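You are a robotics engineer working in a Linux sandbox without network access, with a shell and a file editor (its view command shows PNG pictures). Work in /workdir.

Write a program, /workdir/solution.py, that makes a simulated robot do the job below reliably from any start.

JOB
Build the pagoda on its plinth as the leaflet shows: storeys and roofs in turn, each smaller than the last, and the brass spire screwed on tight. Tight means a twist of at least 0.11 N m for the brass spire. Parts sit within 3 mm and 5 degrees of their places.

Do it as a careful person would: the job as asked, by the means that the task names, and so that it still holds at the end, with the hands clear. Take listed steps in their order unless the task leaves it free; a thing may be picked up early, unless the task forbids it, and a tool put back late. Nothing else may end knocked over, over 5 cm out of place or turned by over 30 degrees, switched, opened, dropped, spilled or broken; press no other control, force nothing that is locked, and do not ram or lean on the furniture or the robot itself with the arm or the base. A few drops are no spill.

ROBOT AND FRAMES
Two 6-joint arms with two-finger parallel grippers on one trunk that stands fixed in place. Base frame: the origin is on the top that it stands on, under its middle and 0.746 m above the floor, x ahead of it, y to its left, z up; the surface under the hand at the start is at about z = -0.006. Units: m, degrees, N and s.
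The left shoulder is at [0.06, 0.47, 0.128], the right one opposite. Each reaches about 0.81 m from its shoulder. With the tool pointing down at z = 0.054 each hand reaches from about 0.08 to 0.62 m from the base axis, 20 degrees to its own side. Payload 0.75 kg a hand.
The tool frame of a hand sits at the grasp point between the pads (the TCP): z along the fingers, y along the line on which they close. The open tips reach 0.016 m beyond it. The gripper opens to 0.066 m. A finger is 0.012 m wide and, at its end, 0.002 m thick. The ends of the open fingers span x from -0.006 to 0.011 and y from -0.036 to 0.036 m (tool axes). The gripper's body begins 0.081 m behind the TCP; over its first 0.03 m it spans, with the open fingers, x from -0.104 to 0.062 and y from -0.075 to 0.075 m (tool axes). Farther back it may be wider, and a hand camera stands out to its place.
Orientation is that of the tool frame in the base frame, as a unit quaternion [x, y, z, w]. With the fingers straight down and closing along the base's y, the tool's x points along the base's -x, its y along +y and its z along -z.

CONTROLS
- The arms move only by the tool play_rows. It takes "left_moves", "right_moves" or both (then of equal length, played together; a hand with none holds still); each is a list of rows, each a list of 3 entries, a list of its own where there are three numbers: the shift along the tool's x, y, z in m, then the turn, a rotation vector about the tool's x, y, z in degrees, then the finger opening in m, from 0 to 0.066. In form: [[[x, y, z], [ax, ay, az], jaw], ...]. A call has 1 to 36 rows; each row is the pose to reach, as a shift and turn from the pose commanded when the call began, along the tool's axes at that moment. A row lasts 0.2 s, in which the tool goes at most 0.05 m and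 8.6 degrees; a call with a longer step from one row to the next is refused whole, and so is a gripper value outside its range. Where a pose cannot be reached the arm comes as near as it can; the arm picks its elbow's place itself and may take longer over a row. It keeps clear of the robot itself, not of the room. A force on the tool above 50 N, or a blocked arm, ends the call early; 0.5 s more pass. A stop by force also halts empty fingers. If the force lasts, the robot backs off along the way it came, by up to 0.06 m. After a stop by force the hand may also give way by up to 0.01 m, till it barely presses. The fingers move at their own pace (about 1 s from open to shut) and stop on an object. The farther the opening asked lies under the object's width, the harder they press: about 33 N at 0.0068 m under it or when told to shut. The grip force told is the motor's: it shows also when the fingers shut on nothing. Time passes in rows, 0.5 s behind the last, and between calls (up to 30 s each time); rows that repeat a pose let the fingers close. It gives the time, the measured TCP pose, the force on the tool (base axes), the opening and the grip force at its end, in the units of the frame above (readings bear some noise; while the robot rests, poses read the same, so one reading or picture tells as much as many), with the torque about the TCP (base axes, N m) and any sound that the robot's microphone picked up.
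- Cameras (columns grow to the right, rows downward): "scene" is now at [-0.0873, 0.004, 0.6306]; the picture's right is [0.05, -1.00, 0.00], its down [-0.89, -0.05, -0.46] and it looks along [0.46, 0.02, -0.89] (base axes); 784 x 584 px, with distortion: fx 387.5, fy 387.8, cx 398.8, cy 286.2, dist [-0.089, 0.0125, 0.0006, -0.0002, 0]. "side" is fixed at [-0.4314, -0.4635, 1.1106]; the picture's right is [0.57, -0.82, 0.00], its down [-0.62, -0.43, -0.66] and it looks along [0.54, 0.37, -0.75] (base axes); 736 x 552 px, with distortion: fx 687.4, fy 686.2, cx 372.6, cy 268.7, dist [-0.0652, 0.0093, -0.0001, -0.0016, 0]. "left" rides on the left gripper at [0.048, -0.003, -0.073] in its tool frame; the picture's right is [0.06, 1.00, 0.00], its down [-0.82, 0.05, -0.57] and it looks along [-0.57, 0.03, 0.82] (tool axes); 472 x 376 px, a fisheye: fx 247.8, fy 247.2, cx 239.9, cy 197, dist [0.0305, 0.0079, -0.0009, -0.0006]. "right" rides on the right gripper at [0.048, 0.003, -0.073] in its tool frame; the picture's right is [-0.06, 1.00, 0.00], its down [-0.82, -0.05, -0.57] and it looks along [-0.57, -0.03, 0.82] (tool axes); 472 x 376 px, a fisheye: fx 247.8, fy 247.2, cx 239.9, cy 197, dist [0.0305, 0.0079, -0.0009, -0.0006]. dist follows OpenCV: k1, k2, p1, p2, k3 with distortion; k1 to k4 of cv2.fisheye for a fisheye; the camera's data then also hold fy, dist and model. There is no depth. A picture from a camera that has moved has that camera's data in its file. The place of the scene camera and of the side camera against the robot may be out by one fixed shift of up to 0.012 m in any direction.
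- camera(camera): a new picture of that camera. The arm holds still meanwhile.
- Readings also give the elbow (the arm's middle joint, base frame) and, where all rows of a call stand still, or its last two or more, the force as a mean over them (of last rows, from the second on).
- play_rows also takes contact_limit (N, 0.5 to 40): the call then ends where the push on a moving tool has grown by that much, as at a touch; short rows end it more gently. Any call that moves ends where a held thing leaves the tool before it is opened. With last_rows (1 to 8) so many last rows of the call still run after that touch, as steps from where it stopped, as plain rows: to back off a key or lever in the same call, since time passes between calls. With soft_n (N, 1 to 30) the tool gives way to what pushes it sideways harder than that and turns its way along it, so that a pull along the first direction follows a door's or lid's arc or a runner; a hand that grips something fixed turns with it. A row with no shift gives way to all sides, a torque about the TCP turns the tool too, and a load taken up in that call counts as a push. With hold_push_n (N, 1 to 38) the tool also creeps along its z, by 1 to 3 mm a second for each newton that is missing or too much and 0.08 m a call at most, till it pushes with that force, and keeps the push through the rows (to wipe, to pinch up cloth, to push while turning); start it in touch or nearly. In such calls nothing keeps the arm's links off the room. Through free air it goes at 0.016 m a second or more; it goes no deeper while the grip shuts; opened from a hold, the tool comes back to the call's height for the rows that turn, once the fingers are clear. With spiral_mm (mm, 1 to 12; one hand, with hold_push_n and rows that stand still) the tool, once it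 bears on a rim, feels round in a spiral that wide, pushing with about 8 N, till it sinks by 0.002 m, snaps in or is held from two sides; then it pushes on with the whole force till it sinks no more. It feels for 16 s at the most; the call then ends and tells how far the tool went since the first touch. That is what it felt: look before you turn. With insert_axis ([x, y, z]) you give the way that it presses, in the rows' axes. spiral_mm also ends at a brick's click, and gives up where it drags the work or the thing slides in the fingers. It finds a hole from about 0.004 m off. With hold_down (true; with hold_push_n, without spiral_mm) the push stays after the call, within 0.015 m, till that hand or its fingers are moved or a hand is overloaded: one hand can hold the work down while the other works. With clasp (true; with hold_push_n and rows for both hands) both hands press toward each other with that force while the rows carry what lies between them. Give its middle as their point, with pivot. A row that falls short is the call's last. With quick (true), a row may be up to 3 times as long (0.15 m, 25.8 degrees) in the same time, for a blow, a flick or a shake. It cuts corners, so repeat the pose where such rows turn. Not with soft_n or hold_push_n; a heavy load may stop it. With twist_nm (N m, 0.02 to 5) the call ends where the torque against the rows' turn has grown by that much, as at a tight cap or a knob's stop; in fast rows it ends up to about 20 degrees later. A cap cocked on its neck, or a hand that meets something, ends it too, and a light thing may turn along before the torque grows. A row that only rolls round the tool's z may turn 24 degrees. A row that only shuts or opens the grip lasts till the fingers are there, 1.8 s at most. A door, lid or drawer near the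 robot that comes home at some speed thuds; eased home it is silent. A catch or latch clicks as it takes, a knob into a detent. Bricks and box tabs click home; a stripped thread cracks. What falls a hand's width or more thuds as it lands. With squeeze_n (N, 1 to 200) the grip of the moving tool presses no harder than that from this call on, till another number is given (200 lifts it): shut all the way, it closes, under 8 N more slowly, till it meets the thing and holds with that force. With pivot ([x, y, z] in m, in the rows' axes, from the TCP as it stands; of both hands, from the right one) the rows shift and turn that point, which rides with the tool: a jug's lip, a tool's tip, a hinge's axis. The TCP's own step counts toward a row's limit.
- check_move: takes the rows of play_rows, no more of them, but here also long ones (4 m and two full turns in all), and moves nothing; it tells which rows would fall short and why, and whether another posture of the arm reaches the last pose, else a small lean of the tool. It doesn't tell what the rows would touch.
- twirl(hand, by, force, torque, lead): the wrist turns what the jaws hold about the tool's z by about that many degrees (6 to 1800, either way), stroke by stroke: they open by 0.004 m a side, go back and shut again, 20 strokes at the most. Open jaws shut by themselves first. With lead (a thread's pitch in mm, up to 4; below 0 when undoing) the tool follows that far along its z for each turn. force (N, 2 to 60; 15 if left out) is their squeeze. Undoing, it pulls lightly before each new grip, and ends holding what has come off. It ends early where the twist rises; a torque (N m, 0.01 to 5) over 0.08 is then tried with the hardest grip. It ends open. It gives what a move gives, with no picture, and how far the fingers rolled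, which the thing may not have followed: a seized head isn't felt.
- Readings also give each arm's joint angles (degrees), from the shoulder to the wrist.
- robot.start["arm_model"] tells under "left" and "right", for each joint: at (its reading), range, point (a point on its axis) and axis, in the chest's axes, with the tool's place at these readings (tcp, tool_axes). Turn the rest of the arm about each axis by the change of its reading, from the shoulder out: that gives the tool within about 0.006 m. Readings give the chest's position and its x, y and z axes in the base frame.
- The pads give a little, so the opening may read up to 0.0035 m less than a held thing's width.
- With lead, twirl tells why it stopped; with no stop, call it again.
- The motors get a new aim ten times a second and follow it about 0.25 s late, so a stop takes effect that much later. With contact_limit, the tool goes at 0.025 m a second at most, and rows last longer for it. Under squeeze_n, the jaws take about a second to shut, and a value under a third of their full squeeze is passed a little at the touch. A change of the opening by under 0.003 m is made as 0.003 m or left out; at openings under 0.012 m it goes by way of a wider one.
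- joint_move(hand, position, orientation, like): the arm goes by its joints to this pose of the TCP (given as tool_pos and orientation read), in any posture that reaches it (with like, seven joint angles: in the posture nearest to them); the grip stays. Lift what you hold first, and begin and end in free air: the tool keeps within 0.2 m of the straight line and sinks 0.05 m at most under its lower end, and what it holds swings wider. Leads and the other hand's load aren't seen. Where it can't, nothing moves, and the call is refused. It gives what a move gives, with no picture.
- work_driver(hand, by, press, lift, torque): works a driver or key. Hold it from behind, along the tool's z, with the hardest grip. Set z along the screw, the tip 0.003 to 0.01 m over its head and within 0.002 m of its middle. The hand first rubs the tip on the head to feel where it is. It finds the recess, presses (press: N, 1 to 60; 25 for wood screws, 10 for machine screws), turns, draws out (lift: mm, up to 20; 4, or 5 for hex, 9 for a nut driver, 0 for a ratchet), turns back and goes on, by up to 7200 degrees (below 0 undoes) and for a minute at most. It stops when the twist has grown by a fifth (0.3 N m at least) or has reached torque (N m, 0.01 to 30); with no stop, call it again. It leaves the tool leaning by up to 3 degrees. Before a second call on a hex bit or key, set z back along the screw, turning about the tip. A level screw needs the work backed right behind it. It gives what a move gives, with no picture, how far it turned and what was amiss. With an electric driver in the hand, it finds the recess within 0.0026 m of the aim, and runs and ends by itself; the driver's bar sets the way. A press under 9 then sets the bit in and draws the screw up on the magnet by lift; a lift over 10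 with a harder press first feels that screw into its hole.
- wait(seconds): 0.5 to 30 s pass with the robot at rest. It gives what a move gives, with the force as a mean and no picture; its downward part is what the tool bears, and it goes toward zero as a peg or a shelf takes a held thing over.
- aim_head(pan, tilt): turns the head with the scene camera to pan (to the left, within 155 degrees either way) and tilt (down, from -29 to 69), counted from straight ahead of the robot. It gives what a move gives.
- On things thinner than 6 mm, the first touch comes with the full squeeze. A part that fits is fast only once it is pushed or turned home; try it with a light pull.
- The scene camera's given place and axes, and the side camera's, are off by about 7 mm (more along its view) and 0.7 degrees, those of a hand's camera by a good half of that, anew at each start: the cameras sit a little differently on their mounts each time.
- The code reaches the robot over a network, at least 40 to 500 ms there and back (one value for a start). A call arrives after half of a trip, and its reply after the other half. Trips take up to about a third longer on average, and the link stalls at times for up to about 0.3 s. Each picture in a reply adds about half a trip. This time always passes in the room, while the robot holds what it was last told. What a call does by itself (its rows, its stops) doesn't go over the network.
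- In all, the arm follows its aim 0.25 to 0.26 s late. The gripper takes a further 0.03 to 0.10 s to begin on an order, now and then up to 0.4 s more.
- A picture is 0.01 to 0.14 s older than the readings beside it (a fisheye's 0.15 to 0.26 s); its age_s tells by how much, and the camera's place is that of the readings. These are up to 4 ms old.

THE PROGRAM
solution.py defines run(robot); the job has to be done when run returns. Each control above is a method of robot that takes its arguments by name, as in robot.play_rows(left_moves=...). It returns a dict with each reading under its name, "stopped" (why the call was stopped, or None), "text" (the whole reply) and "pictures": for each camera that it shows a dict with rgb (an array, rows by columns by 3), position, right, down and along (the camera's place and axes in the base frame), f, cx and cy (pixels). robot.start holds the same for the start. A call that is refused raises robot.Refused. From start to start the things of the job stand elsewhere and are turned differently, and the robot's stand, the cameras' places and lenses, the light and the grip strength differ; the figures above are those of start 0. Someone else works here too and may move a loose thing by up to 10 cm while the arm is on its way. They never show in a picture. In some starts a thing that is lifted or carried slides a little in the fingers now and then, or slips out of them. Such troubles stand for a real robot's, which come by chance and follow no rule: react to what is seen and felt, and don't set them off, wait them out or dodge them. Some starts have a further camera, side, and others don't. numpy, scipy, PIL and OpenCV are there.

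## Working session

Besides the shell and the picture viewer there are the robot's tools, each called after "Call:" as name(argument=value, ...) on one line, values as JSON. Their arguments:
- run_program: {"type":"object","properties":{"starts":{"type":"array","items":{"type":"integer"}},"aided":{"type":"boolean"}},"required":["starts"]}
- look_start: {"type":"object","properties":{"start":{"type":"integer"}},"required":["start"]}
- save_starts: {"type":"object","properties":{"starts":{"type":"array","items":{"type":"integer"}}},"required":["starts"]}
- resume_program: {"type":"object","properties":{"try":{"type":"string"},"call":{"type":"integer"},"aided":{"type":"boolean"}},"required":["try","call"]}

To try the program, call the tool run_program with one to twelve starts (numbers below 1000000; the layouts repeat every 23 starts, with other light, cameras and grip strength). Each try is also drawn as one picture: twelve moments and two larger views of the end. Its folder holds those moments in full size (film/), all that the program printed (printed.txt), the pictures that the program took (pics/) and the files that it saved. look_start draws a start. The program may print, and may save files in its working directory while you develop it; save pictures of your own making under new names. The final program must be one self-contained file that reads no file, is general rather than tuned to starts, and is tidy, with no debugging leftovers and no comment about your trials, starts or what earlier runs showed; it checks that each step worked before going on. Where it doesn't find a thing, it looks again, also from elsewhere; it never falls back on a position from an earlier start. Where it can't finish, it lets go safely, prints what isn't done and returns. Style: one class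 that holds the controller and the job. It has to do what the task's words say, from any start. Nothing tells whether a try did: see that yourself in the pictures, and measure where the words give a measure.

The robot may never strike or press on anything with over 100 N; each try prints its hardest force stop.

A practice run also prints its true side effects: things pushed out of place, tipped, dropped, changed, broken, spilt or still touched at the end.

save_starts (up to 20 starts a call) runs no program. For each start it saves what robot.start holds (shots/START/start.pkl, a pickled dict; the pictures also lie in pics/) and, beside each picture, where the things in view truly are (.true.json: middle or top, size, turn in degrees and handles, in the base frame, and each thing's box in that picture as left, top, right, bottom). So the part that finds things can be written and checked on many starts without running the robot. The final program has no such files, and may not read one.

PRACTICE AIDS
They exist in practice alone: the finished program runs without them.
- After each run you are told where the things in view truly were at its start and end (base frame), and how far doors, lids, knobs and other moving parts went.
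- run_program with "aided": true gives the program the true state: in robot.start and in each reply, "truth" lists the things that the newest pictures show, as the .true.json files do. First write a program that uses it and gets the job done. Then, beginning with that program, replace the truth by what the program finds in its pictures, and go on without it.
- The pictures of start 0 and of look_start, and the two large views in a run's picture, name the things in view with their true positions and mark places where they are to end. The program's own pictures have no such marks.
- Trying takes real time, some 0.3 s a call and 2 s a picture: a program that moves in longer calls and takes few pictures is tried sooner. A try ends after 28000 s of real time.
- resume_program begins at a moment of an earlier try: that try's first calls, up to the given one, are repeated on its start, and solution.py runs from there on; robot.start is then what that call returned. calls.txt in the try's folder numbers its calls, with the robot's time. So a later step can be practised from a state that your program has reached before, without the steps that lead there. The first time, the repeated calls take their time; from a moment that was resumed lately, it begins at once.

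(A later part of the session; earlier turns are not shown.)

View /workdir/pics/m.png

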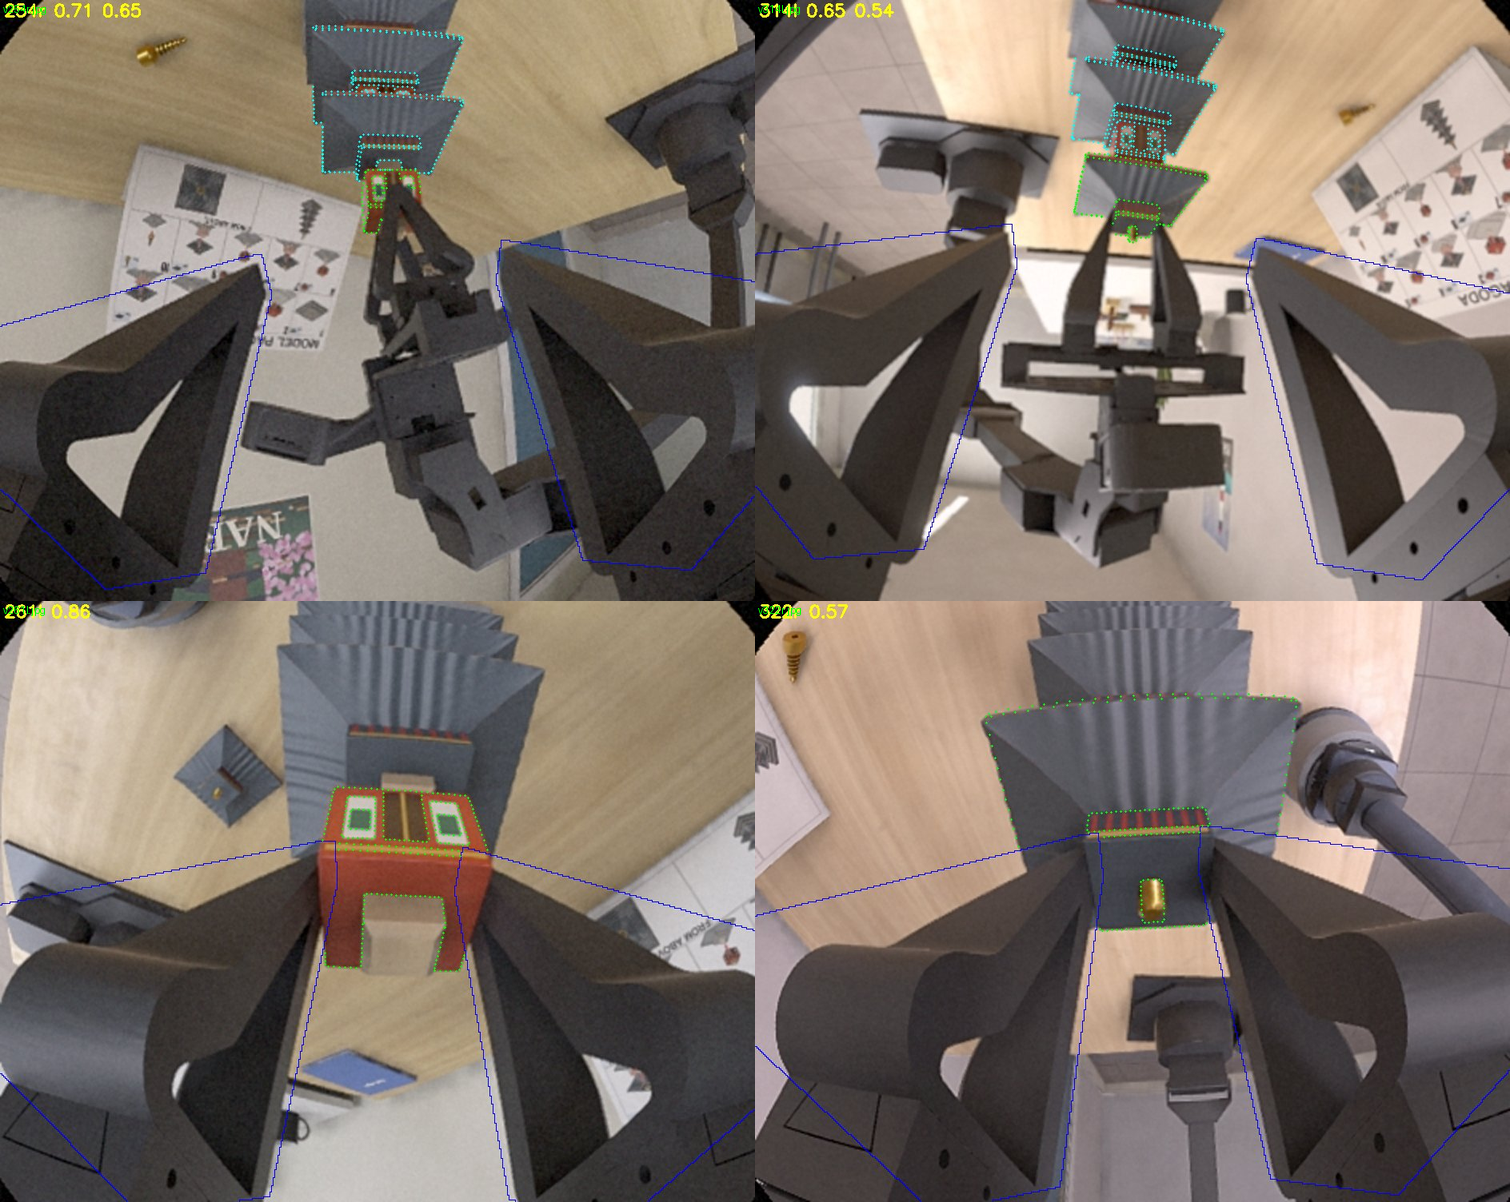

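```bash
cd /workdir && ls && wc -l src/* && cat mk.sh && cat src/c0*
```

```text
__pycache__
col.py
dump.py
e.py
ed.py
ev.py
fing.pkl
fing.py
geo.pkl
geo.py
geo2.py
geo3.py
geo4.pkl
geo4.py
hyst.pkl
kin.py
lib.py
m0.txt
m1.txt
m2.txt
mk.sh
mock.py
mont.py
oor.py
pics
rows.py
runs
shots
solution.py
src
src_027
src_028
start0
t1.py
t10.py
t11.py
t12.py
t13.py
t14.py
t15.py
t16.py
t17.py
t18.py
t19.py
t2.py
t20.py
t21.py
t22.py
t23.py
t24.py
t25.py
t26.py
t27.py
t28.py
t29.py
t3.py
t30.py
t4.py
t5.py
t6.py
t7.py
t8.py
t9.py
vis.py
  422 src/c0.py
  291 src/c1.py
  212 src/c2.py
   60 src/c3.py
   98 src/dev.py
   10 src/e0.py
   17 src/e1.py
   20 src/e2.py
   19 src/e3.py
   82 src/k0.py
   65 src/k1.py
  126 src/v0.py
   90 src/v1.py
   93 src/v2.py
  124 src/v3.py
   11 src/x0.py
 1740 total
#!/bin/bash
# mk.sh final | mk.sh dev 'extra python'
cd /workdir/src; cat v0.py v1.py v2.py v3.py k0.py k1.py c?.py > ../solution.py
if [ "$1" = dev ]; then cat x0.py dev.py >> ../solution.py; echo "$2" >> ../solution.py; fi
python3 -m py_compile ../solution.py

PARK = {hand: downward((0.3, SHOULDERS[hand][1], 0.28)) for hand in SHOULDERS}
TIPS = pose((0.0045, 0, 0.0169))
STICTION = np.radians([0.35, 0.65, 0.45, 0.15, 0.15, 0.15])
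DOWN = np.array([0, 0, -1.0])
SNUG, TIGHT = 0.16, 0.3
LEAD, PLAY = 0.001, 2.9
NOTHING = (np.zeros((0, 3)), np.zeros(0))

def grip(k, yaw, pitch):
    """Tool pose in a part's axes, with the pads' ends on its middle."""
    if k == SPIRE:
        return spire_grip(yaw, pitch)
    depth = PARTS[k].tips + 0.005 * min(abs(np.sin(np.radians(pitch))), 0.6)
    return downward((0, 0, depth + 0.005), yaw, pitch) @ pose((0, 0, 0.005 / max(np.cos(np.radians(pitch)), 0.8))) @ inv(TIPS)

def spire_grip(yaw, pitch):
    """Tool pose in the spire's axes: from the side with the pads' middle on its foot, from above with the wrist's axis."""
    if abs(pitch) > 45:
        return downward((0, 0, 0.009), yaw, pitch) @ pose((-0.0045, 0, -0.0124))
    return downward((0, 0, 0.0085 + 0.008 * np.sin(np.radians(pitch))), yaw, pitch) @ pose((0, 0, -0.0105))

def opening(k):
    return min(OPEN, PARTS[k].width + 0.018)

def way_out(k, T, tool):
    """The shift that takes the fingers from a grip on the part at T to just over it."""
    up = unit(tool[:3, 1] * (DOWN @ tool[:3, 1]) - DOWN)
    corners = carry(T, lattice(PARTS[k].width / 2, PARTS[k].width, (0, PARTS[k].rise)))
    return up * (0.02 if k == SPIRE else ((corners - (tool @ TIPS)[:3, 3]) @ up).max() + 0.006)

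def lies(T):
    return T[2, 2] < 0.7

def leaning(T):
    """The rotation vector that lays a square part flat on its nearest face."""
    axis = T[:3, np.abs(T[2, :3]).argmax()]
    return unit(np.cross(DOWN, axis * np.sign(axis[2]))) * np.arccos(min(abs(axis[2]), 1))

def settled(k, T, limit=8):
    """The nearest pose in which a part rests on a level top, unless it leans by more degrees than limit."""
    if k == SPIRE:
        resting = turn('z', np.degrees(np.arctan2(T[1, 2], T[0, 2]))) @ LYING if lies(T) else upright(T)
    else:
        resting = twist(np.r_[0, 0, 0, leaning(T)]) @ T if np.linalg.norm(leaning(T)) < np.radians(limit) else T
    return pose(carry(T, (0, 0, 0.009)) - 0.009 * resting[:3, 2], resting[:3, :3])

def setting(grasp, face):
    """The pose on a spot from which a gripped part settles on this face; None if the hand cannot tip that far."""
    face = np.copysign(face, grasp.pitch)
    lean = grasp.pitch - face - np.clip(grasp.pitch - face, -40, 53)
    if abs(lean) > (10 if face else 25):
        return None
    T = turn('y', face + lean) @ turn('z', -grasp.yaw)
    return lifted(T, -carry(T, PARTS[grasp.k].shape.edges[:, 0])[:, 2].min())

class Builder:
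    """Stacks the pagoda with both arms, steering each move by the cameras."""

    def __init__(self, robot):
        self.robot = robot
        self.read, self.gap, self.aim, self.mount = {}, {}, {}, {}
        self.jaw = dict.fromkeys(SHOULDERS, OPEN)
        self.held = dict.fromkeys(SHOULDERS)
        self.trim = {hand: np.zeros(6) for hand in SHOULDERS}
        self.unsure = {hand: np.diag(np.radians([1.3, 0.9, 1.1, 2.5, 2.5, 2.5]) ** 2) for hand in SHOULDERS}
        self.places, self.stack = {}, [np.eye(4)]
        self.fallen, self.missed, self.shunned = {}, [], []
        self.table, self.leaflet, self.floor = 0.0, None, None
        self.head, self.head_fix, self.seat, self.home = None, np.eye(4), None, None
        self.clasp, self.tight, self.tops, self.troubles = None, False, [], 0
        self.note(robot.start)

    # Moving the arms

    def note(self, reply):
        for hand in SHOULDERS:
            if hand + '_tool_pos' in reply:
                self.read[hand] = solve(hand, read_pose(reply, hand))
                self.gap[hand] = reply[hand + '_finger_gap']
        self.reply = reply
        return reply

    def tool(self, hand):
        """Where the tool truly is: its reading, with the joints' learnt offsets."""
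        return forward(hand, self.read[hand] + self.trim[hand])

    def joints(self, hand, T):
        return solve(hand, T) - self.trim[hand]

    def reset(self, hand):
        """Go up a little to a command that is known exactly."""
        if not self.held[hand] and self.jaw[hand] < OPEN:
            self.jaw[hand] = OPEN
            self.note(self.robot.play_rows(**{hand + '_moves': [[[0, 0, 0], [0, 0, 0], OPEN]] * 2}))
        q = self.read[hand]
        straight, swung = lifted(forward(hand, q), 0.02), forward(hand, np.clip(q - np.radians([0, 3, 0, 0, 0, 0]), *STOPS))
        for T in [straight] * bool(slack(hand, straight) > -3) + [swung]:
            try:
                self.note(self.robot.joint_move(hand=hand, position=T[:3, 3].tolist(), like=list(self.reply[hand + '_joint angles']),
                                                orientation=Rotation.from_matrix(T[:3, :3]).as_quat().tolist()))
                self.aim[hand] = solve(hand, T)
                return
            except self.robot.Refused:
                continue
        self.aim[hand] = q - droop(hand, q)

    def follow(self, hand, path, **options):
        """Command these joint angles, one a row; tells whether a stop on torque ended that."""
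        if not np.isfinite(path).all():
            raise RuntimeError(f'the {hand} arm is at the end of its reach')
        path = np.clip(path, *STOPS)
        for at in range(0, len(path), 20):
            back = inv(forward(hand, self.aim[hand]))
            steps = [untwist(back @ T) for T in forward(hand, path[at:at + 20])]
            rows = [[step[:3].tolist(), np.degrees(step[3:]).tolist(), float(self.jaw[hand])] for step in steps]
            reply = self.note(self.robot.play_rows(**{hand + '_moves': rows}, **options))
            self.aim[hand] = path[at:at + 20][-1]
            if 'torque grew' in (reply['stopped'] or ''):
                self.aim[hand] = self.read[hand]
                return True
            if reply['stopped'] or any('out of reach' in key for key in reply):
                self.reset(hand)
                raise RuntimeError(f'the {hand} arm stopped short: {reply["stopped"] or "out of reach"}')
        return False

    def play(self, hand, stops, jaw=None, stride=0.04, rest=1, **options):
        """Go through these joint angles one after the other."""
        self.jaw[hand] = self.jaw[hand] if jaw is None else jaw
        path = [self.aim[hand]]
        for q in stops:
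            path += list(line(hand, path[-1], q, stride)) + [q] * rest
        self.follow(hand, path[1:], **options)

    def fingers(self, hand, jaw, **options):
        self.play(hand, [self.aim[hand]], jaw, rest=2, **options)

    def shift(self, hand, step, **options):
        """Move the tool straight by step (base axes) and tell how far it went that way."""
        before = self.tool(hand)
        change = self.joints(hand, pose(step) @ before) - self.read[hand]
        if not np.isfinite(change).all():
            raise RuntimeError(f'the {hand} arm is at the end of its reach')
        slip = self.aim[hand] + droop(hand, self.read[hand]) - self.read[hand]
        free = np.where(slip * change < 0, np.sign(change) * 1.6 * STICTION, 0) * (np.abs(change) > 0.5 * STICTION)
        self.play(hand, [self.aim[hand] + free + change * share for share in (0.1, 0.4, 0.7, 1, 1)], rest=0, **options)
        return (self.tool(hand) - before)[:3, 3] @ unit(np.array(step))

    def approach(self, hand, goal, point=(0, 0, 0.016), within=0.0009, tries=6):
        """Settle on goal from above, with each joint's friction taken up the way that it goes on downward."""
        q = self.joints(hand, goal)
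        trend = self.joints(hand, lifted(goal, -0.008)) - q
        if not np.isfinite(trend).all():
            raise RuntimeError(f'the {hand} arm cannot reach its goal')
        way = np.sign(trend)
        lead = way * STICTION - droop(hand, q)
        if np.abs(self.aim[hand] - self.read[hand] - lead).max() < np.radians(0.7) and apart(goal, self.tool(hand))[0] < 0.012:
            lead = np.r_[(self.aim[hand] - self.read[hand])[:3], lead[3:]]
        for attempt in range(tries):
            back = q + lead - trend - way * (2 * STICTION + np.radians(0.25))
            self.play(hand, [back, back, q + lead - trend * 0.6, q + lead - trend * 0.25, q + lead, q + lead], rest=0, stride=0.025)
            miss = carry(goal, point) - carry(self.tool(hand), point)
            if np.linalg.norm(miss * (1, 1, 0.5)) < within * (1 + 0.1 * attempt):
                break
            lead = lead + (q - self.read[hand]) * (0.9, 0.9, 0.9, 0.5, 0.5, 0.5) / (1 + 0.5 * attempt)
        return way * STICTION

    # Keeping clear

    def level(self, k):
        """Base-frame pose of a built part, or of the seat for the next one."""
        return self.places[0] @ (self.stack[k] if k < len(self.stack) else self.stack[-1] @ pose((0, 0, PARTS[k - 1].rise)))

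    def poses(self, without=()):
        poses = {**self.places, **{k: self.level(k) for k in range(len(self.stack)) if 0 in self.places}}
        return {k: T for k, T in poses.items() if k not in without}

    def things(self, without=()):
        return [b for k, T in self.poses(without).items() for b in part_boxes(k, T)]

    def balls(self, hand, tools=None, gap=OPEN):
        tools, load = self.tool(hand) if tools is None else tools, self.held[hand]
        centres, radii = arm_balls(hand, tools, PARTS[load.k].width if load else gap)
        if load:
            points = carry(load.pose, part_balls(load.k)) @ np.swapaxes(tools[..., :3, :3], -1, -2) + tools[..., None, :3, 3]
            centres, radii = np.concatenate([centres, points], -2), np.r_[radii, [0.008] * points.shape[-2]]
        return centres, radii

    def room(self, hand, tools, without=(), gap=OPEN, other=None, low=False):
        """The least distance of the arm and its load from anything, at each tool pose; low leaves out fingers over the table."""
        centres, radii = self.balls(hand, np.asarray(tools), gap)
        gaps = clearance(FIXED + [HEAD] + [self.leaflet] * bool(self.leaflet) + self.things(without), centres, radii).min(-1)
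        gaps[..., UPPER_ARM] = 1
        height = centres[..., 2] - radii - self.table
        height[..., :8] += low
        height[..., UPPER_ARM.stop:] += low
        gaps = np.minimum(gaps, height)
        far, sizes = self.balls(OTHER[hand]) if other is None else other
        if len(far):
            gaps = np.minimum(gaps, (np.linalg.norm(centres[..., None, :] - far, axis=-1) - sizes).min(-1) - radii - 0.02)
        return np.nan_to_num(gaps.min(-1), nan=-1)

    def travel(self, hand, goal):
        """Take the cheapest way to goal that keeps clear of everything known."""
        ends = [self.read[hand] + self.trim[hand], solve(hand, goal)]
        if not np.isfinite(ends).all():
            raise RuntimeError(f'the {hand} arm cannot reach its goal')
        nodes = list(ends)
        for T in forward(hand, ends):
            inward = unit((SHOULDERS[hand] - T[:3, 3]) * (1, 1, 0))
            nodes += [solve(hand, pose(pull * inward - rise * DOWN) @ T) for rise in (0, 0.03, 0.07, 0.13, 0.2, 0.28)
                      for pull in (0, 0.08, 0.18) if rise or pull]
            nodes += [solve(hand, pose(side * np.cross(T[:3, 1], DOWN) - 0.02 * DOWN) @ T) for side in (-0.07, 0.07)]
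        for share in (0, 0.5, 1):
            middle = ends[0] + share * (ends[1] - ends[0])
            for out, z in ((0.25, 0.2), (0.25, 0.38), (0.4, 0.15), (0.4, 0.33)):
                q = solve(hand, downward(SHOULDERS[hand] * (1, 1, 0) + (out, 0, z)))
                nodes.append(np.r_[middle[0], q[1:5], middle[5]])
        nodes = np.array(ends + [np.clip(q, LOWEST, HIGHEST) for q in nodes[2:] if np.isfinite(q).all()])
        tools = forward(hand, nodes)[:, :3, 3]
        cost = np.linalg.norm(tools[:, None] - tools, axis=-1) + 0.1 * np.abs(nodes[:, None] - nodes).max(-1) + 0.05
        least, fresh, limit = {}, True, min(0.004, *self.room(hand, forward(hand, ends)) - 0.003)
        while fresh:
            before, route = dijkstra(cost, indices=0, return_predecessors=True)[1], [1]
            while route[0]:
                route.insert(0, before[route[0]])
            legs = list(zip(route, route[1:]))
            fresh = [leg for leg in legs if leg not in least]
            for a, b in fresh:
                gaps = self.room(hand, forward(hand, line(hand, nodes[a], nodes[b], 0.015)))
                least[a, b] = gaps.min()
                cost[a, b] += 0.1 * np.sum(np.maximum(1 - gaps / 0.035, 0) ** 3) + 5 * (gaps.min() < limit)
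        if min(least[leg] for leg in legs) < limit:
            raise RuntimeError(f'no free way for the {hand} arm')
        stops = nodes[route[1:]] - self.trim[hand]
        self.play(hand, stops - droop(hand, stops), stride=0.03 if self.held[hand] else 0.04)

    def park(self, hands=SHOULDERS):
        for hand in sorted(hands, key=lambda hand: -self.tool(hand)[2, 3]):
            if apart(self.tool(hand), PARK[hand])[0] > 0.04:
                self.travel(hand, PARK[hand])

    # Seeing

    def look(self, camera):
        view = make_view(self.robot.camera(camera=camera)['pictures'][camera])
        if camera in self.mount:
            view.pose = self.tool(camera) @ self.mount[camera]
            view.hidden = finger_mask(view, self.mount[camera], self.gap[camera])
        elif camera == 'scene':
            view.pose = view.pose @ self.head_fix
        view.known = cover(view, FIXED + [self.leaflet] * bool(self.leaflet)) if camera == 'scene' else view.known
        if camera == 'scene':
            for hand in SHOULDERS:
                view.hidden |= cover(view, (), *self.balls(hand))
        return view

    def calibrate(self):
        """Find how the three cameras sit: the hands' by their fingers, the head's by the arms' base plates."""
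        for hand in SHOULDERS:
            self.reset(hand)
            self.fingers(hand, OPEN)
            views = []
            for T in (downward(PARK[hand][:3, 3] + (0.06, -0.3 * SHOULDERS[hand][1], 0), 0, -15), PARK[hand]):
                self.travel(hand, T)
                views.append(self.look(hand))
            self.mount[hand] = find_mount(views, inv(forward(hand, self.read[hand])) @ views[-1].pose)
        self.turn_head(0, 62)
        view = self.look('scene')
        view.hidden |= cover(view, FIXED[2:])
        lever = np.eye(6)
        lever[:3, 3:] = np.cross(view.pose[:3, 3], np.eye(3)).T
        plates = search(view, PLATES, [turn('z', a) for a in (-1, 0, 1)], lattice(0.032, 0.004, np.arange(-0.032, 0.033, 0.008)),
                        lever @ spread(0.012, 0.012, 0.6, 0.6) @ lever.T)
        if plates.score > 0.5:
            self.head_fix = inv(plates.pose @ view.pose)

    def turn_head(self, pan, tilt):
        if self.head != (pan, tilt):
            self.note(self.robot.aim_head(pan=pan, tilt=tilt))
            self.head = (pan, tilt)

    def built(self):
        """The built parts as a group in the plinth's axes."""
        return [(PARTS[k].shape, T) for k, T in enumerate(self.stack)]

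    def survey(self, needed):
        """Look over the table with the head and note all that lies there; needed parts that it misses are searched for."""
        self.park()
        loose, seen, views = list(range(len(self.stack), SPIRE + 1)) + [0] * (len(self.stack) == 1), {}, []
        for direction in ((0, 62), (30, 58), (-30, 58), (0, 45)):
            self.turn_head(*direction)
            view = self.look('scene')
            if self.leaflet is None:
                self.leaflet = find_leaflet(view, self.table)
                view.known |= cover(view, [self.leaflet] * bool(self.leaflet))
            if len(self.stack) > 1:
                if not views:
                    self.follow_tower(view)
                view.known |= cover(view, self.things(loose))
            fits = find_parts(view, [k for k in loose if k not in seen], (0.25, 0, self.table), 0.62)
            if self.floor is None and len(fits) > 3:
                self.table = float(np.median([(view.pose @ f.pose)[2, 3] for k, f in fits.items() if k != SPIRE]))
            if not views:
                self.floor = top_view(view, (0.25, 0, self.table), 0.62)
            for k, found in fits.items():
                T, eye = view.pose @ found.pose, view.pose[:3, 3]
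                if k in self.places and (k == SPIRE or k in self.fallen) and apart(T, self.places[k])[0] < 0.04:
                    T = self.places[k]
                elif k != SPIRE:
                    T = pose(eye + (T[:3, 3] - eye) * (self.table - eye[2]) / (T[2, 3] - eye[2]), upright(T)[:3, :3])
                if not any(k == j and apart(T, vain)[0] < 0.012 for j, vain in self.missed):
                    seen[k] = T
            self.places.update(seen)
            if all(k in self.places for k in (needed if views else loose)):
                return
            views.append(view)
        for k in needed:
            if k not in self.places and not any(self.find_fallen(view, k, (0.25, 0), 0.62) for view in views):
                self.sweep(k)

    def neighbours(self, view, k, place):
        """The other parts round a place, as bodies in a camera's frame."""
        return [(PARTS[j].shape, inv(view.pose) @ T) for j, T in self.poses([k]).items() if np.linalg.norm(T[:2, 3] - place[:2]) < 0.14]

    def find_fallen(self, view, k, centre, span):
        """Look for a storey or roof that has tumbled, on the table or on the tower; tells whether it is there."""
        if not 0 < k < SPIRE:
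            return False
        view.known |= cover(view, self.things([k]))
        places = [T[:3, 3] - 0.022 * DOWN for T in spots(view, PARTS[k].stuff, np.r_[centre, self.table], span, 4)]
        if 0 in self.places:
            places.append(self.level(len(self.stack))[:3, 3] - 0.022 * DOWN)
        fits = [find_tumbled(view, k, place, self.neighbours(view, k, place)) for place in places]
        fits = [found for found in fits if found.score > 0.5 and found.support > 50 and coloured(view, k, found.pose)]
        if fits:
            self.places[k] = self.fallen[k] = settled(k, view.pose @ max(fits, key=evidence).pose)
        return bool(fits)

    def follow_tower(self, view):
        """Find the tower again in the head's picture, also if it has been pushed."""
        for span, step, yaws in ((0.01, 0.002, [0]), (0.12, 0.004, range(-40, 41, 10))):
            guesses = [self.places[0] @ turn('z', yaw) for yaw in yaws]
            found = search(view, self.built(), guesses, lattice(span, step), spread(0.004, 0.002, 0.5, 3))
            if found.score > 0.5:
                T = upright(view.pose @ found.pose)
                T[2, 3] = self.table
                self.places[0] = T
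                return

    def sweep(self, k):
        """Search the table for a part with the hands' cameras, from where it was last on."""
        self.missed = []
        last = self.fallen.get(k, pose((0.5, 0, 0)))[:2, 3]
        centres = [(x, side * y) for side in (1, -1) for x, y in ((0.5, 0.08), (0.3, 0.2), (0.5, 0.35), (0.1, 0.2), (0.3, 0.55), (-0.08, 0.22))]
        for x, y in sorted(centres + [(0.25, 0), last], key=lambda centre: np.linalg.norm(centre - last)):
            hand = 'left' if y > 0 else 'right'
            tools = np.array([downward((x, y, z), yaw, pitch) @ pose((0, 0, -0.15)) for z in (0, 0.06)
                              for yaw in range(0, 360, 20) for pitch in (15, 35, 50)])
            ease = np.minimum(slack(hand, tools) / 12, self.room(hand, tools, other=NOTHING) / 0.03)
            if ease.max() < 0.5:
                continue
            self.park([OTHER[hand]])
            self.travel(hand, tools[ease.argmax()])
            view = self.look(hand)
            view.known = cover(view, FIXED + self.things() + [self.leaflet] * bool(self.leaflet))
            found = find_parts(view, [k], (x, y, self.table), 0.22).get(k)
            if found:
                self.places[k] = settled(k, view.pose @ found.pose)
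            if found or self.find_fallen(view, k, (x, y), 0.22):
                self.park()
                return
        raise RuntimeError(f'cannot find the {PARTS[k].name}')

    def sight(self, hand, view, group, guess, span, vague, others=(), learn=False):
        """Fit a group near its guessed pose in a hand's picture; with learn, what differs corrects the joints' offsets."""
        q = self.read[hand] + self.trim[hand]
        J = np.stack([untwist(inv(guess) @ forward(hand, q) @ inv(forward(hand, q + 1e-5 * e)) @ guess) for e in np.eye(6)], 1) / 1e-5
        doubt = J @ self.unsure[hand] @ J.T + vague
        if span:
            values, axes = np.linalg.eigh(doubt[3:, 3:])
            leans = [s * np.sqrt(value) * axis for value, axis in zip(values, axes.T) if value > 0.03 ** 2 for s in (-1.3, 1.3)]
            shifts = lattice(span, 0.0035, (-0.3 * span, 0, 0.3 * span)) @ facing(guess[:3, 3] - view.pose[:3, 3]).T
            found = search(view, group, [guess @ twist(np.r_[0, 0, 0, lean]) for lean in [np.zeros(3)] + leans], shifts, doubt, others, 3)
        else:
            found = fit(view, group, inv(view.pose) @ guess, doubt, others, reaches=(7, 4, 3, 2))
        if learn and found.score > 0.4:
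            self.learn(hand, J, untwist(inv(guess) @ view.pose @ found.pose), vague + 3 * found.doubt)
            view.pose = self.tool(hand) @ self.mount[hand]
        return found

    def learn(self, hand, J, miss, noise):
        total = inv(J @ self.unsure[hand] @ J.T + noise)
        if miss @ total @ miss < 30:
            gain = self.unsure[hand] @ J.T @ total
            self.trim[hand] = self.trim[hand] + gain @ miss
            self.unsure[hand] = self.unsure[hand] - gain @ J @ self.unsure[hand] + np.eye(6) * np.radians(0.12) ** 2

    def locate(self, hand, k, first):
        """Find a loose part with the hand's camera, also where it has been moved to; tells how far that is."""
        view, group, guess = self.look(hand), [(PARTS[k].shape, np.eye(4))], self.places[k]
        fallen = k in self.fallen and k != SPIRE
        others = self.neighbours(view, k, guess[:3, 3]) if fallen else []
        if k == SPIRE:
            vague = spread(0.002, 0.004, 0.5, 0.5) + np.diag([0, 0.004, 0, np.radians(10 if first else 3) * lies(guess), 0, 0]) ** 2
        else:
            vague = spread(0.005, 0.004, 0.5 + 3 * fallen, 2) if first else spread(0.003, 0.003, 0.5 + fallen, 1)
        fits = [self.sight(hand, view, group, guess, 0.035 if first else 0.007, vague, others, first and not fallen and k != SPIRE)]
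        if fits[0].score < 0.5:
            fits += find_parts(view, [k], np.r_[guess[:2, 3], self.table], 0.16).values()
        if first and k != SPIRE and (fallen or fits[-1].score < 0.45):
            fits.append(find_tumbled(view, k, carry(guess, (0, 0, 0.015)), others))
        found = max(fits, key=evidence)
        if found.score < PARTS[k].sure:
            self.missed.append((k, self.places.pop(k)))
            self.fallen[k] = guess
            raise RuntimeError(f'the {PARTS[k].name} is not where it was')
        self.places[k] = quartered(settled(k, view.pose @ found.pose), guess)
        if np.linalg.norm((guess - self.places[k])[2, :3]) > 0.3:
            self.fallen[k] = guess
            raise RuntimeError(f'the {PARTS[k].name} rests another way')
        return apart(guess, self.places[k])[0]
```

```bash
cd /workdir && cat src/c1*
```

```text
    # Picking up and putting down

    def merit(self, hand, grips, k, without=()):
        """How comfortably the arm takes each of these grips on a part and leaves upward: below 0 it cannot, 1 is ample."""
        grips = np.asarray(grips)
        ease = np.min([slack(hand, lifted(grips, rise), self.trim[hand]) for rise in (-0.005, 0.05)], 0) / 12
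        ease = np.minimum(ease, 1.5 - 2.6 * np.abs(grips[..., 2, 1]))
        able = ease > 0
        if able.any():
            ease[able] = np.minimum(ease[able], 0.15 + self.room(hand, grips[able], [k, *without], opening(k), NOTHING, True) / 0.03)
        return np.minimum(ease, 1 + 0.02 * ease)

    def grasps(self, k, T, pitches, without=()):
        """For each hand and pitch, the best grip on the part at T; those that went wrong before count less."""
        best = {}
        for hand in SHOULDERS:
            for pitch in pitches:
                holds = np.array([grip(k, yaw, pitch) for yaw in PARTS[k].yaws])
                tools = T @ holds
                q = np.nan_to_num(solve(hand, tools))
                taste = 1 - 0.03 * np.abs(q[:, 5] + q[:, 3]) - 0.17 * np.abs(np.arccos(np.clip(-tools[:, 2, 2], -1, 1)) - 0.26) - 0.06 * (pitch < 0)
                for side, tool in self.shunned:
                    taste *= [0.4 if side == hand and np.all(np.less(apart(tool, near), (0.03, 15))) else 1 for near in tools]
                ease = self.merit(hand, tools, k, without)
                ease = np.where(ease > 0, ease * taste, ease)
                at = ease.argmax()
                best[hand, pitch] = SimpleNamespace(k=k, hand=hand, yaw=PARTS[k].yaws[at], pitch=pitch, hold=holds[at], ease=ease[at])
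        return best

    def fetch(self, k, takers):
        """Pick a part up with the best of the takers, which rate (hand, pitch), and tell that grip.

        If none of them serves, the part is only moved to a handier spot or face."""
        picks = self.grasps(k, self.places[k], PARTS[k].pitches)
        enough = min(0.3, 0.7 * max(takers.values()))
        if enough <= 0:
            raise RuntimeError(f'no hand can set the {PARTS[k].name}')
        takers = {key: ease for key, ease in takers.items() if ease > enough}
        grasp = picks[max(takers, key=lambda key: min(picks[key].ease, takers[key]))]
        if grasp.ease < 0.3 and self.rehandle(picks, list(takers), 1.5 * max(grasp.ease, 0)):
            return None
        if grasp.ease <= 0:
            self.fallen[k] = self.places.pop(k)
            raise RuntimeError(f'no hand can take the {PARTS[k].name}')
        self.pick(grasp)
        return grasp

    def rehandle(self, picks, takers, least):
        """Put a part upright where a taker can have it, or else on a face from which that can be done; tells whether it could."""
        k = next(iter(picks.values())).k
        for enough in (max(least, 0.35), least):
            heirs = takers
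            for face in PARTS[k].faces:
                able = [grasp for grasp in picks.values() if setting(grasp, face) is not None]
                able.sort(key=lambda grasp: 0.005 * abs(abs(grasp.pitch) - face) - min(grasp.ease, 0.7))
                for grasp in [grasp for grasp in able if grasp.ease > enough][:5]:
                    spot = self.best_spot(grasp, face, self.places[k][:3, 3], heirs)
                    if spot is not None:
                        self.pick(grasp)
                        self.put_down(grasp.hand, spot)
                        return True
                heirs = [(grasp.hand, grasp.pitch) for grasp in able]
        return False

    def pick(self, grasp):
        """Take a loose part with this grip."""
        hand, k, part = grasp.hand, grasp.k, PARTS[grasp.k]
        self.shunned.append((hand, self.places[k] @ grasp.hold))
        near = False
        for _ in range(8):
            goal = self.places[k] @ grasp.hold
            over = way_out(k, self.places[k], goal)
            if self.merit(hand, [goal], k)[0] < min(0.1, grasp.ease - 0.2):
                raise RuntimeError(f'the {part.name} needs another grip')
            if not near:
                self.travel(hand, pose(over - 0.035 * DOWN) @ goal)
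                near = self.locate(hand, k, True) < 0.03
                continue
            self.approach(hand, pose(over) @ goal, within=0.0012)
            if self.locate(hand, k, False) > 0.02:
                raise RuntimeError(f'the {part.name} has been moved')
            miss = (inv(pose(over) @ self.places[k] @ grasp.hold @ TIPS) @ self.tool(hand) @ TIPS)[:3, 3]
            if abs(miss[1]) < 0.0015 + 0.1 * (opening(k) - part.width) and np.linalg.norm(miss) < 0.004:
                break
        else:
            raise RuntimeError(f'cannot settle over the {part.name}')
        self.fingers(hand, opening(k))
        drop = (self.tool(hand) - self.places[k] @ grasp.hold)[:3, 3] @ unit(over)
        if self.shift(hand, -drop * unit(over)) < drop - 0.005 - 0.01 * abs(goal[2, 1]):
            self.shift(hand, 1.5 * over)
            raise RuntimeError(f'the fingers met the {part.name}')
        self.fingers(hand, 0)
        if not -0.006 < self.gap[hand] - part.width < 0.002:
            self.release(hand)
            raise RuntimeError(f'missed the {part.name}')
        self.shunned.pop()
        self.fallen.pop(k, None)
        self.held[hand], grasp.pose = grasp, inv(self.tool(hand)) @ self.places.pop(k)
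        self.shift(hand, -0.03 * DOWN)
        self.check_hold(hand)

    def holds(self, hand):
        return bool(self.held[hand]) and self.gap[hand] > PARTS[self.held[hand].k].width - 0.007

    def check_hold(self, hand):
        """Make sure that the part is still between the fingers, and measure how it sits there."""
        load = self.held[hand]
        if not self.holds(hand):
            raise RuntimeError(f'the {PARTS[load.k].name} slipped out')
        view, group = self.look(hand), [(PARTS[load.k].shape, np.eye(4))]
        guesses = [self.tool(hand) @ TIPS @ turn('y', a) @ inv(TIPS) @ load.pose for a in range(-15, 16, 5)]
        found = search(view, group, guesses, lattice(0.008, 0.002, (-0.008, -0.004, 0, 0.004)), spread(0.003, 0.003, 2, 2), keep=3)
        if found.score > 0.4:
            load.pose = self.mount[hand] @ found.pose
        return view

    def release(self, hand):
        load, self.held[hand] = self.held[hand], None
        if load:
            self.places[load.k] = settled(load.k, self.tool(hand) @ load.pose, 45)
        self.fingers(hand, OPEN)
        self.shift(hand, -0.035 * DOWN)

    def lower(self, hand, most, step=0.003):
        """Go down in short steps until the load is borne and a nudge sinks it no farther."""
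        level = self.tool(hand)[2, 3]
        for _ in np.arange(0, most, step):
            self.shift(hand, step * DOWN)
            level -= step
            if self.tool(hand)[2, 3] > level + 0.003:
                aim, stuck = self.aim[hand], self.tool(hand)[2, 3]
                self.play(hand, [aim + bearing(hand, aim, 5), aim], rest=2)
                if self.tool(hand)[2, 3] > stuck - 0.0015:
                    return

    def put_down(self, hand, spot):
        load = self.held[hand]
        self.travel(hand, lifted(spot, 0.035) @ inv(load.pose))
        self.check_hold(hand)
        self.approach(hand, lifted(spot, 0.008) @ inv(load.pose), within=0.003)
        self.lower(hand, 0.024)
        self.release(hand)

    def free_spots(self, radius, without):
        """Places on the bare table with this much room round them."""
        top = self.floor
        bare = top.seen & (top.grey < 0.5) & (np.abs(top.red) < 0.3) & (top.light > -0.3)
        bare = cv2.morphologyEx(bare.astype(np.uint8), cv2.MORPH_CLOSE, disc(0.005))
        wide = cv2.distanceTransform(bare, cv2.DIST_L2, 5) * CELL > radius
        places = top.places[::10, ::10][wide[::10, ::10]]
        return places[clearance(self.things(without), places + (0, 0, 0.01), np.full(len(places), radius)).min(-1) > 0]

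    def best_spot(self, grasp, face, near, heirs=()):
        """A pose on the free table in which to let a part go onto this face, handy also for one of the heirs (hand, pitch)."""
        k, rest, best = grasp.k, setting(grasp, face), (0.4 if heirs else 0.1, None)
        turns = np.array([turn('z', a) for a in range(0, 360, 30)])
        later = {hand: [settled(k, rest, 45) @ grip(k, yaw, pitch) for side, pitch in heirs if side == hand for yaw in PARTS[k].yaws]
                 for hand in dict(heirs)}
        for place in sorted(self.free_spots(1.42 * max(PARTS[k].half, 0.028) + 0.02, [k]), key=lambda place: np.linalg.norm(place - near)):
            spots = pose(place) @ turns
            ease = self.merit(grasp.hand, spots @ rest @ grasp.hold, k)
            if later and ease.max() > best[0]:
                ease = np.minimum(ease, np.max([self.merit(hand, spots[:, None] @ later[hand], k).max(1) for hand in later], 0))
            if ease.max() > best[0]:
                best = (ease.max(), spots[ease.argmax()] @ rest)
            if best[0] > 0.8:
                break
        return best[1]

    # Stacking

    def watch_pose(self, hand, target, obstacle):
        """A pose from which this hand's camera sees target from the side, clear of the obstacle's balls."""
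        tools, taste = [], []
        for yaw, slope in product(range(0, 360, 12), (15, 22, 32, 42)):
            sight = downward((0, 0, 0), yaw, 90 - slope)[:3, 2]
            behind = target + np.outer(np.linspace(0.1, 0.7, 13), sight)
            dark = clearance(FIXED, behind[behind[:, 2] > -0.03], np.zeros(1)).min(initial=1)
            for lean, distance in product((14, 22, 30), (0.21, 0.24, 0.28, 0.32)):
                T = downward(target - distance * sight, yaw, 90 - slope - lean)
                tools.append(T @ pose(-self.mount[hand][:3, 3]))
                taste.append(-0.02 * abs(slope - 32) - 5 * distance - 0.01 * lean + 3 * min(dark, 0.1))
        tools = np.array(tools)
        ease = np.minimum(slack(hand, tools) / 6, 1)
        able = ease > 0
        ease[able] = np.minimum(ease[able], self.room(hand, tools[able], other=obstacle) / 0.035)
        if ease.max() < 0.2:
            raise RuntimeError('no pose to watch from')
        return tools[np.argmax(np.where(ease > 0.2, ease + taste, -9))]

    def tower(self):
        """The built parts under the spire as a group in the axes of the seat on top of them."""
        back = inv(self.level(min(len(self.stack), SPIRE))) @ self.places[0]
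        return [(shape, back @ T) for shape, T in self.built()[:SPIRE]]

    def find_seat(self, eye, view, others=()):
        """Search this hand's picture for the tower, and note where the next seat is."""
        found = self.sight(eye, view, self.tower(), self.level(len(self.stack)), 0.035, spread(0.004, 0.004, 0.6, 1.5), others, True)
        if found.score < 0.35:
            raise RuntimeError('the tower is not as expected')
        self.seat = view.pose @ found.pose

    def see_seat(self, view, others, doubt=spread(0.0015, 0.0001, 0.03, 0.6)):
        """The pose of the next seat in a hand's picture; before a resting camera it can only have slid."""
        tower, guess = self.tower(), inv(view.pose) @ self.seat
        others = [(shape, guess @ T) for shape, T in tower[:-4]] + others
        found = fit(view, tower[-4:], guess, doubt, others, reaches=(5, 3, 2, 2))
        if found.score < 0.35:
            found = max(found, search(view, tower[-4:], [self.seat], lattice(0.009, 0.0015), doubt, others), key=evidence)
        if found.score < 0.22:
            raise RuntimeError('the tower is not as expected')
        self.seat = view.pose @ found.pose
        return found.pose

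    def see_part(self, view, group, guess, span):
        """The pose of a part over the tower in the watching hand's picture."""
        seat = inv(view.pose) @ self.seat
        shifts = lattice(span, 0.003, (-0.008, 0, 0.008)) @ facing(guess[:3, 3] - view.pose[:3, 3]).T
        found = search(view, group, [guess], shifts, spread(0.005, 0.005, 2, 2), [(shape, seat @ T) for shape, T in self.tower()])
        if found.score < 0.35:
            raise RuntimeError('cannot see the part over the tower')
        return found.pose

    def handful(self, hand):
        """The held part and the fingers as a group in the part's axes."""
        load = self.held[hand]
        return [(PARTS[load.k].shape, np.eye(4)), (finger_solids(self.gap[hand]), inv(load.pose))]

    def offset(self, hand, span=0.006):
        """The held part's pose in the axes of its seat, as the other hand's camera sees the two."""
        load, view, group = self.held[hand], self.look(OTHER[hand]), self.handful(hand)
        seen = self.see_part(view, group, load.bias @ self.tool(hand) @ load.pose, span)
        load.bias = view.pose @ seen @ inv(self.tool(hand) @ load.pose)
        return inv(self.see_seat(view, [(shape, seen @ T) for shape, T in group])) @ seen

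    def align(self, hand, spin):
        """Bring the held part just over its peg; tells how high it then is over its seat."""
        load, hover = self.held[hand], pose((0, 0, 0.015)) @ spin
        for attempt in range(9):
            offset = self.offset(hand, 0.006 if attempt else 0.03)
            miss = untwist(offset @ inv(spin))
            near = np.linalg.norm(miss[:2]) < 0.0007 + 0.0002 * attempt and 0.0115 < miss[2] < 0.019
            if attempt and near and np.degrees(abs(miss[5])) < 1 + 0.15 * attempt and np.degrees(np.linalg.norm(miss[3:5])) < 2.5:
                return miss[2]
            share = 0.7 if apart(offset, hover)[0] < 0.005 else 1
            self.approach(hand, self.tool(hand) @ load.pose @ twist(share * untwist(inv(offset) @ hover)) @ inv(load.pose), load.pose[:3, 3])
        raise RuntimeError(f'cannot line the {PARTS[load.k].name} up')

    def place(self, hand, quarter):
        """Set the held part on the tower while the other hand watches, and see that it sits."""
        load, eye, spin = self.held[hand], OTHER[hand], turn('z', quarter)
        k, load.bias = load.k, np.eye(4)
        seat = self.level(k)
        tools = np.array([lifted(seat @ spin, z) @ inv(load.pose) for z in (0.05, 0)])
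        self.shunned.append((hand, tools[1]))
        self.travel(hand, tools[0])
        centres, radii = self.balls(hand, tools)
        self.travel(eye, self.watch_pose(eye, seat[:3, 3], (np.vstack(centres), np.tile(radii, 2))))
        view = self.look(eye)
        self.find_seat(eye, view, [(shape, inv(view.pose) @ self.tool(hand) @ load.pose @ T) for shape, T in self.handful(hand)])
        toward = unit((inv(self.seat) @ view.pose)[:3, 3] * (1, 1, 0))
        for nudge in (0, 0.0018, -0.0018, 0.0035):
            self.check_hold(hand)
            self.lower(hand, self.align(hand, pose(nudge * toward) @ spin) + 0.008)
            height = self.offset(hand)[2, 3]
            if height < 0.005:
                break
            if not nudge and height < 0.01:  # A part on top of the peg that seems lower than that is nearer than it seems.
                toward = -toward
            self.shift(hand, -0.018 * DOWN)
        else:
            raise RuntimeError(f'the {PARTS[k].name} does not go onto its peg')
        self.release(hand)
        view = self.look(eye)
        seen = self.see_part(view, [(PARTS[k].shape, np.eye(4))], self.seat, 0.009)
        distance, angle = apart(self.see_seat(view, [(PARTS[k].shape, seen)]), seen)
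        if distance > 0.006 or angle > 6:
            raise RuntimeError(f'the {PARTS[k].name} does not sit')
        del self.places[k], self.shunned[-1]
        self.stack.append(self.stack[-1] @ pose((0, 0, PARTS[k - 1].rise)))

    def add(self, k):
        """Take one storey or roof to the tower, or a step nearer to it."""
        self.survey([0, k])
        self.home = self.places[0]
        seats = self.grasps(k, self.level(k), FROM_ABOVE, range(k))
        grasp = self.fetch(k, {key: seat.ease for key, seat in seats.items()})
        if grasp:
            self.place(grasp.hand, seats[grasp.hand, grasp.pitch].yaw - grasp.yaw)
```

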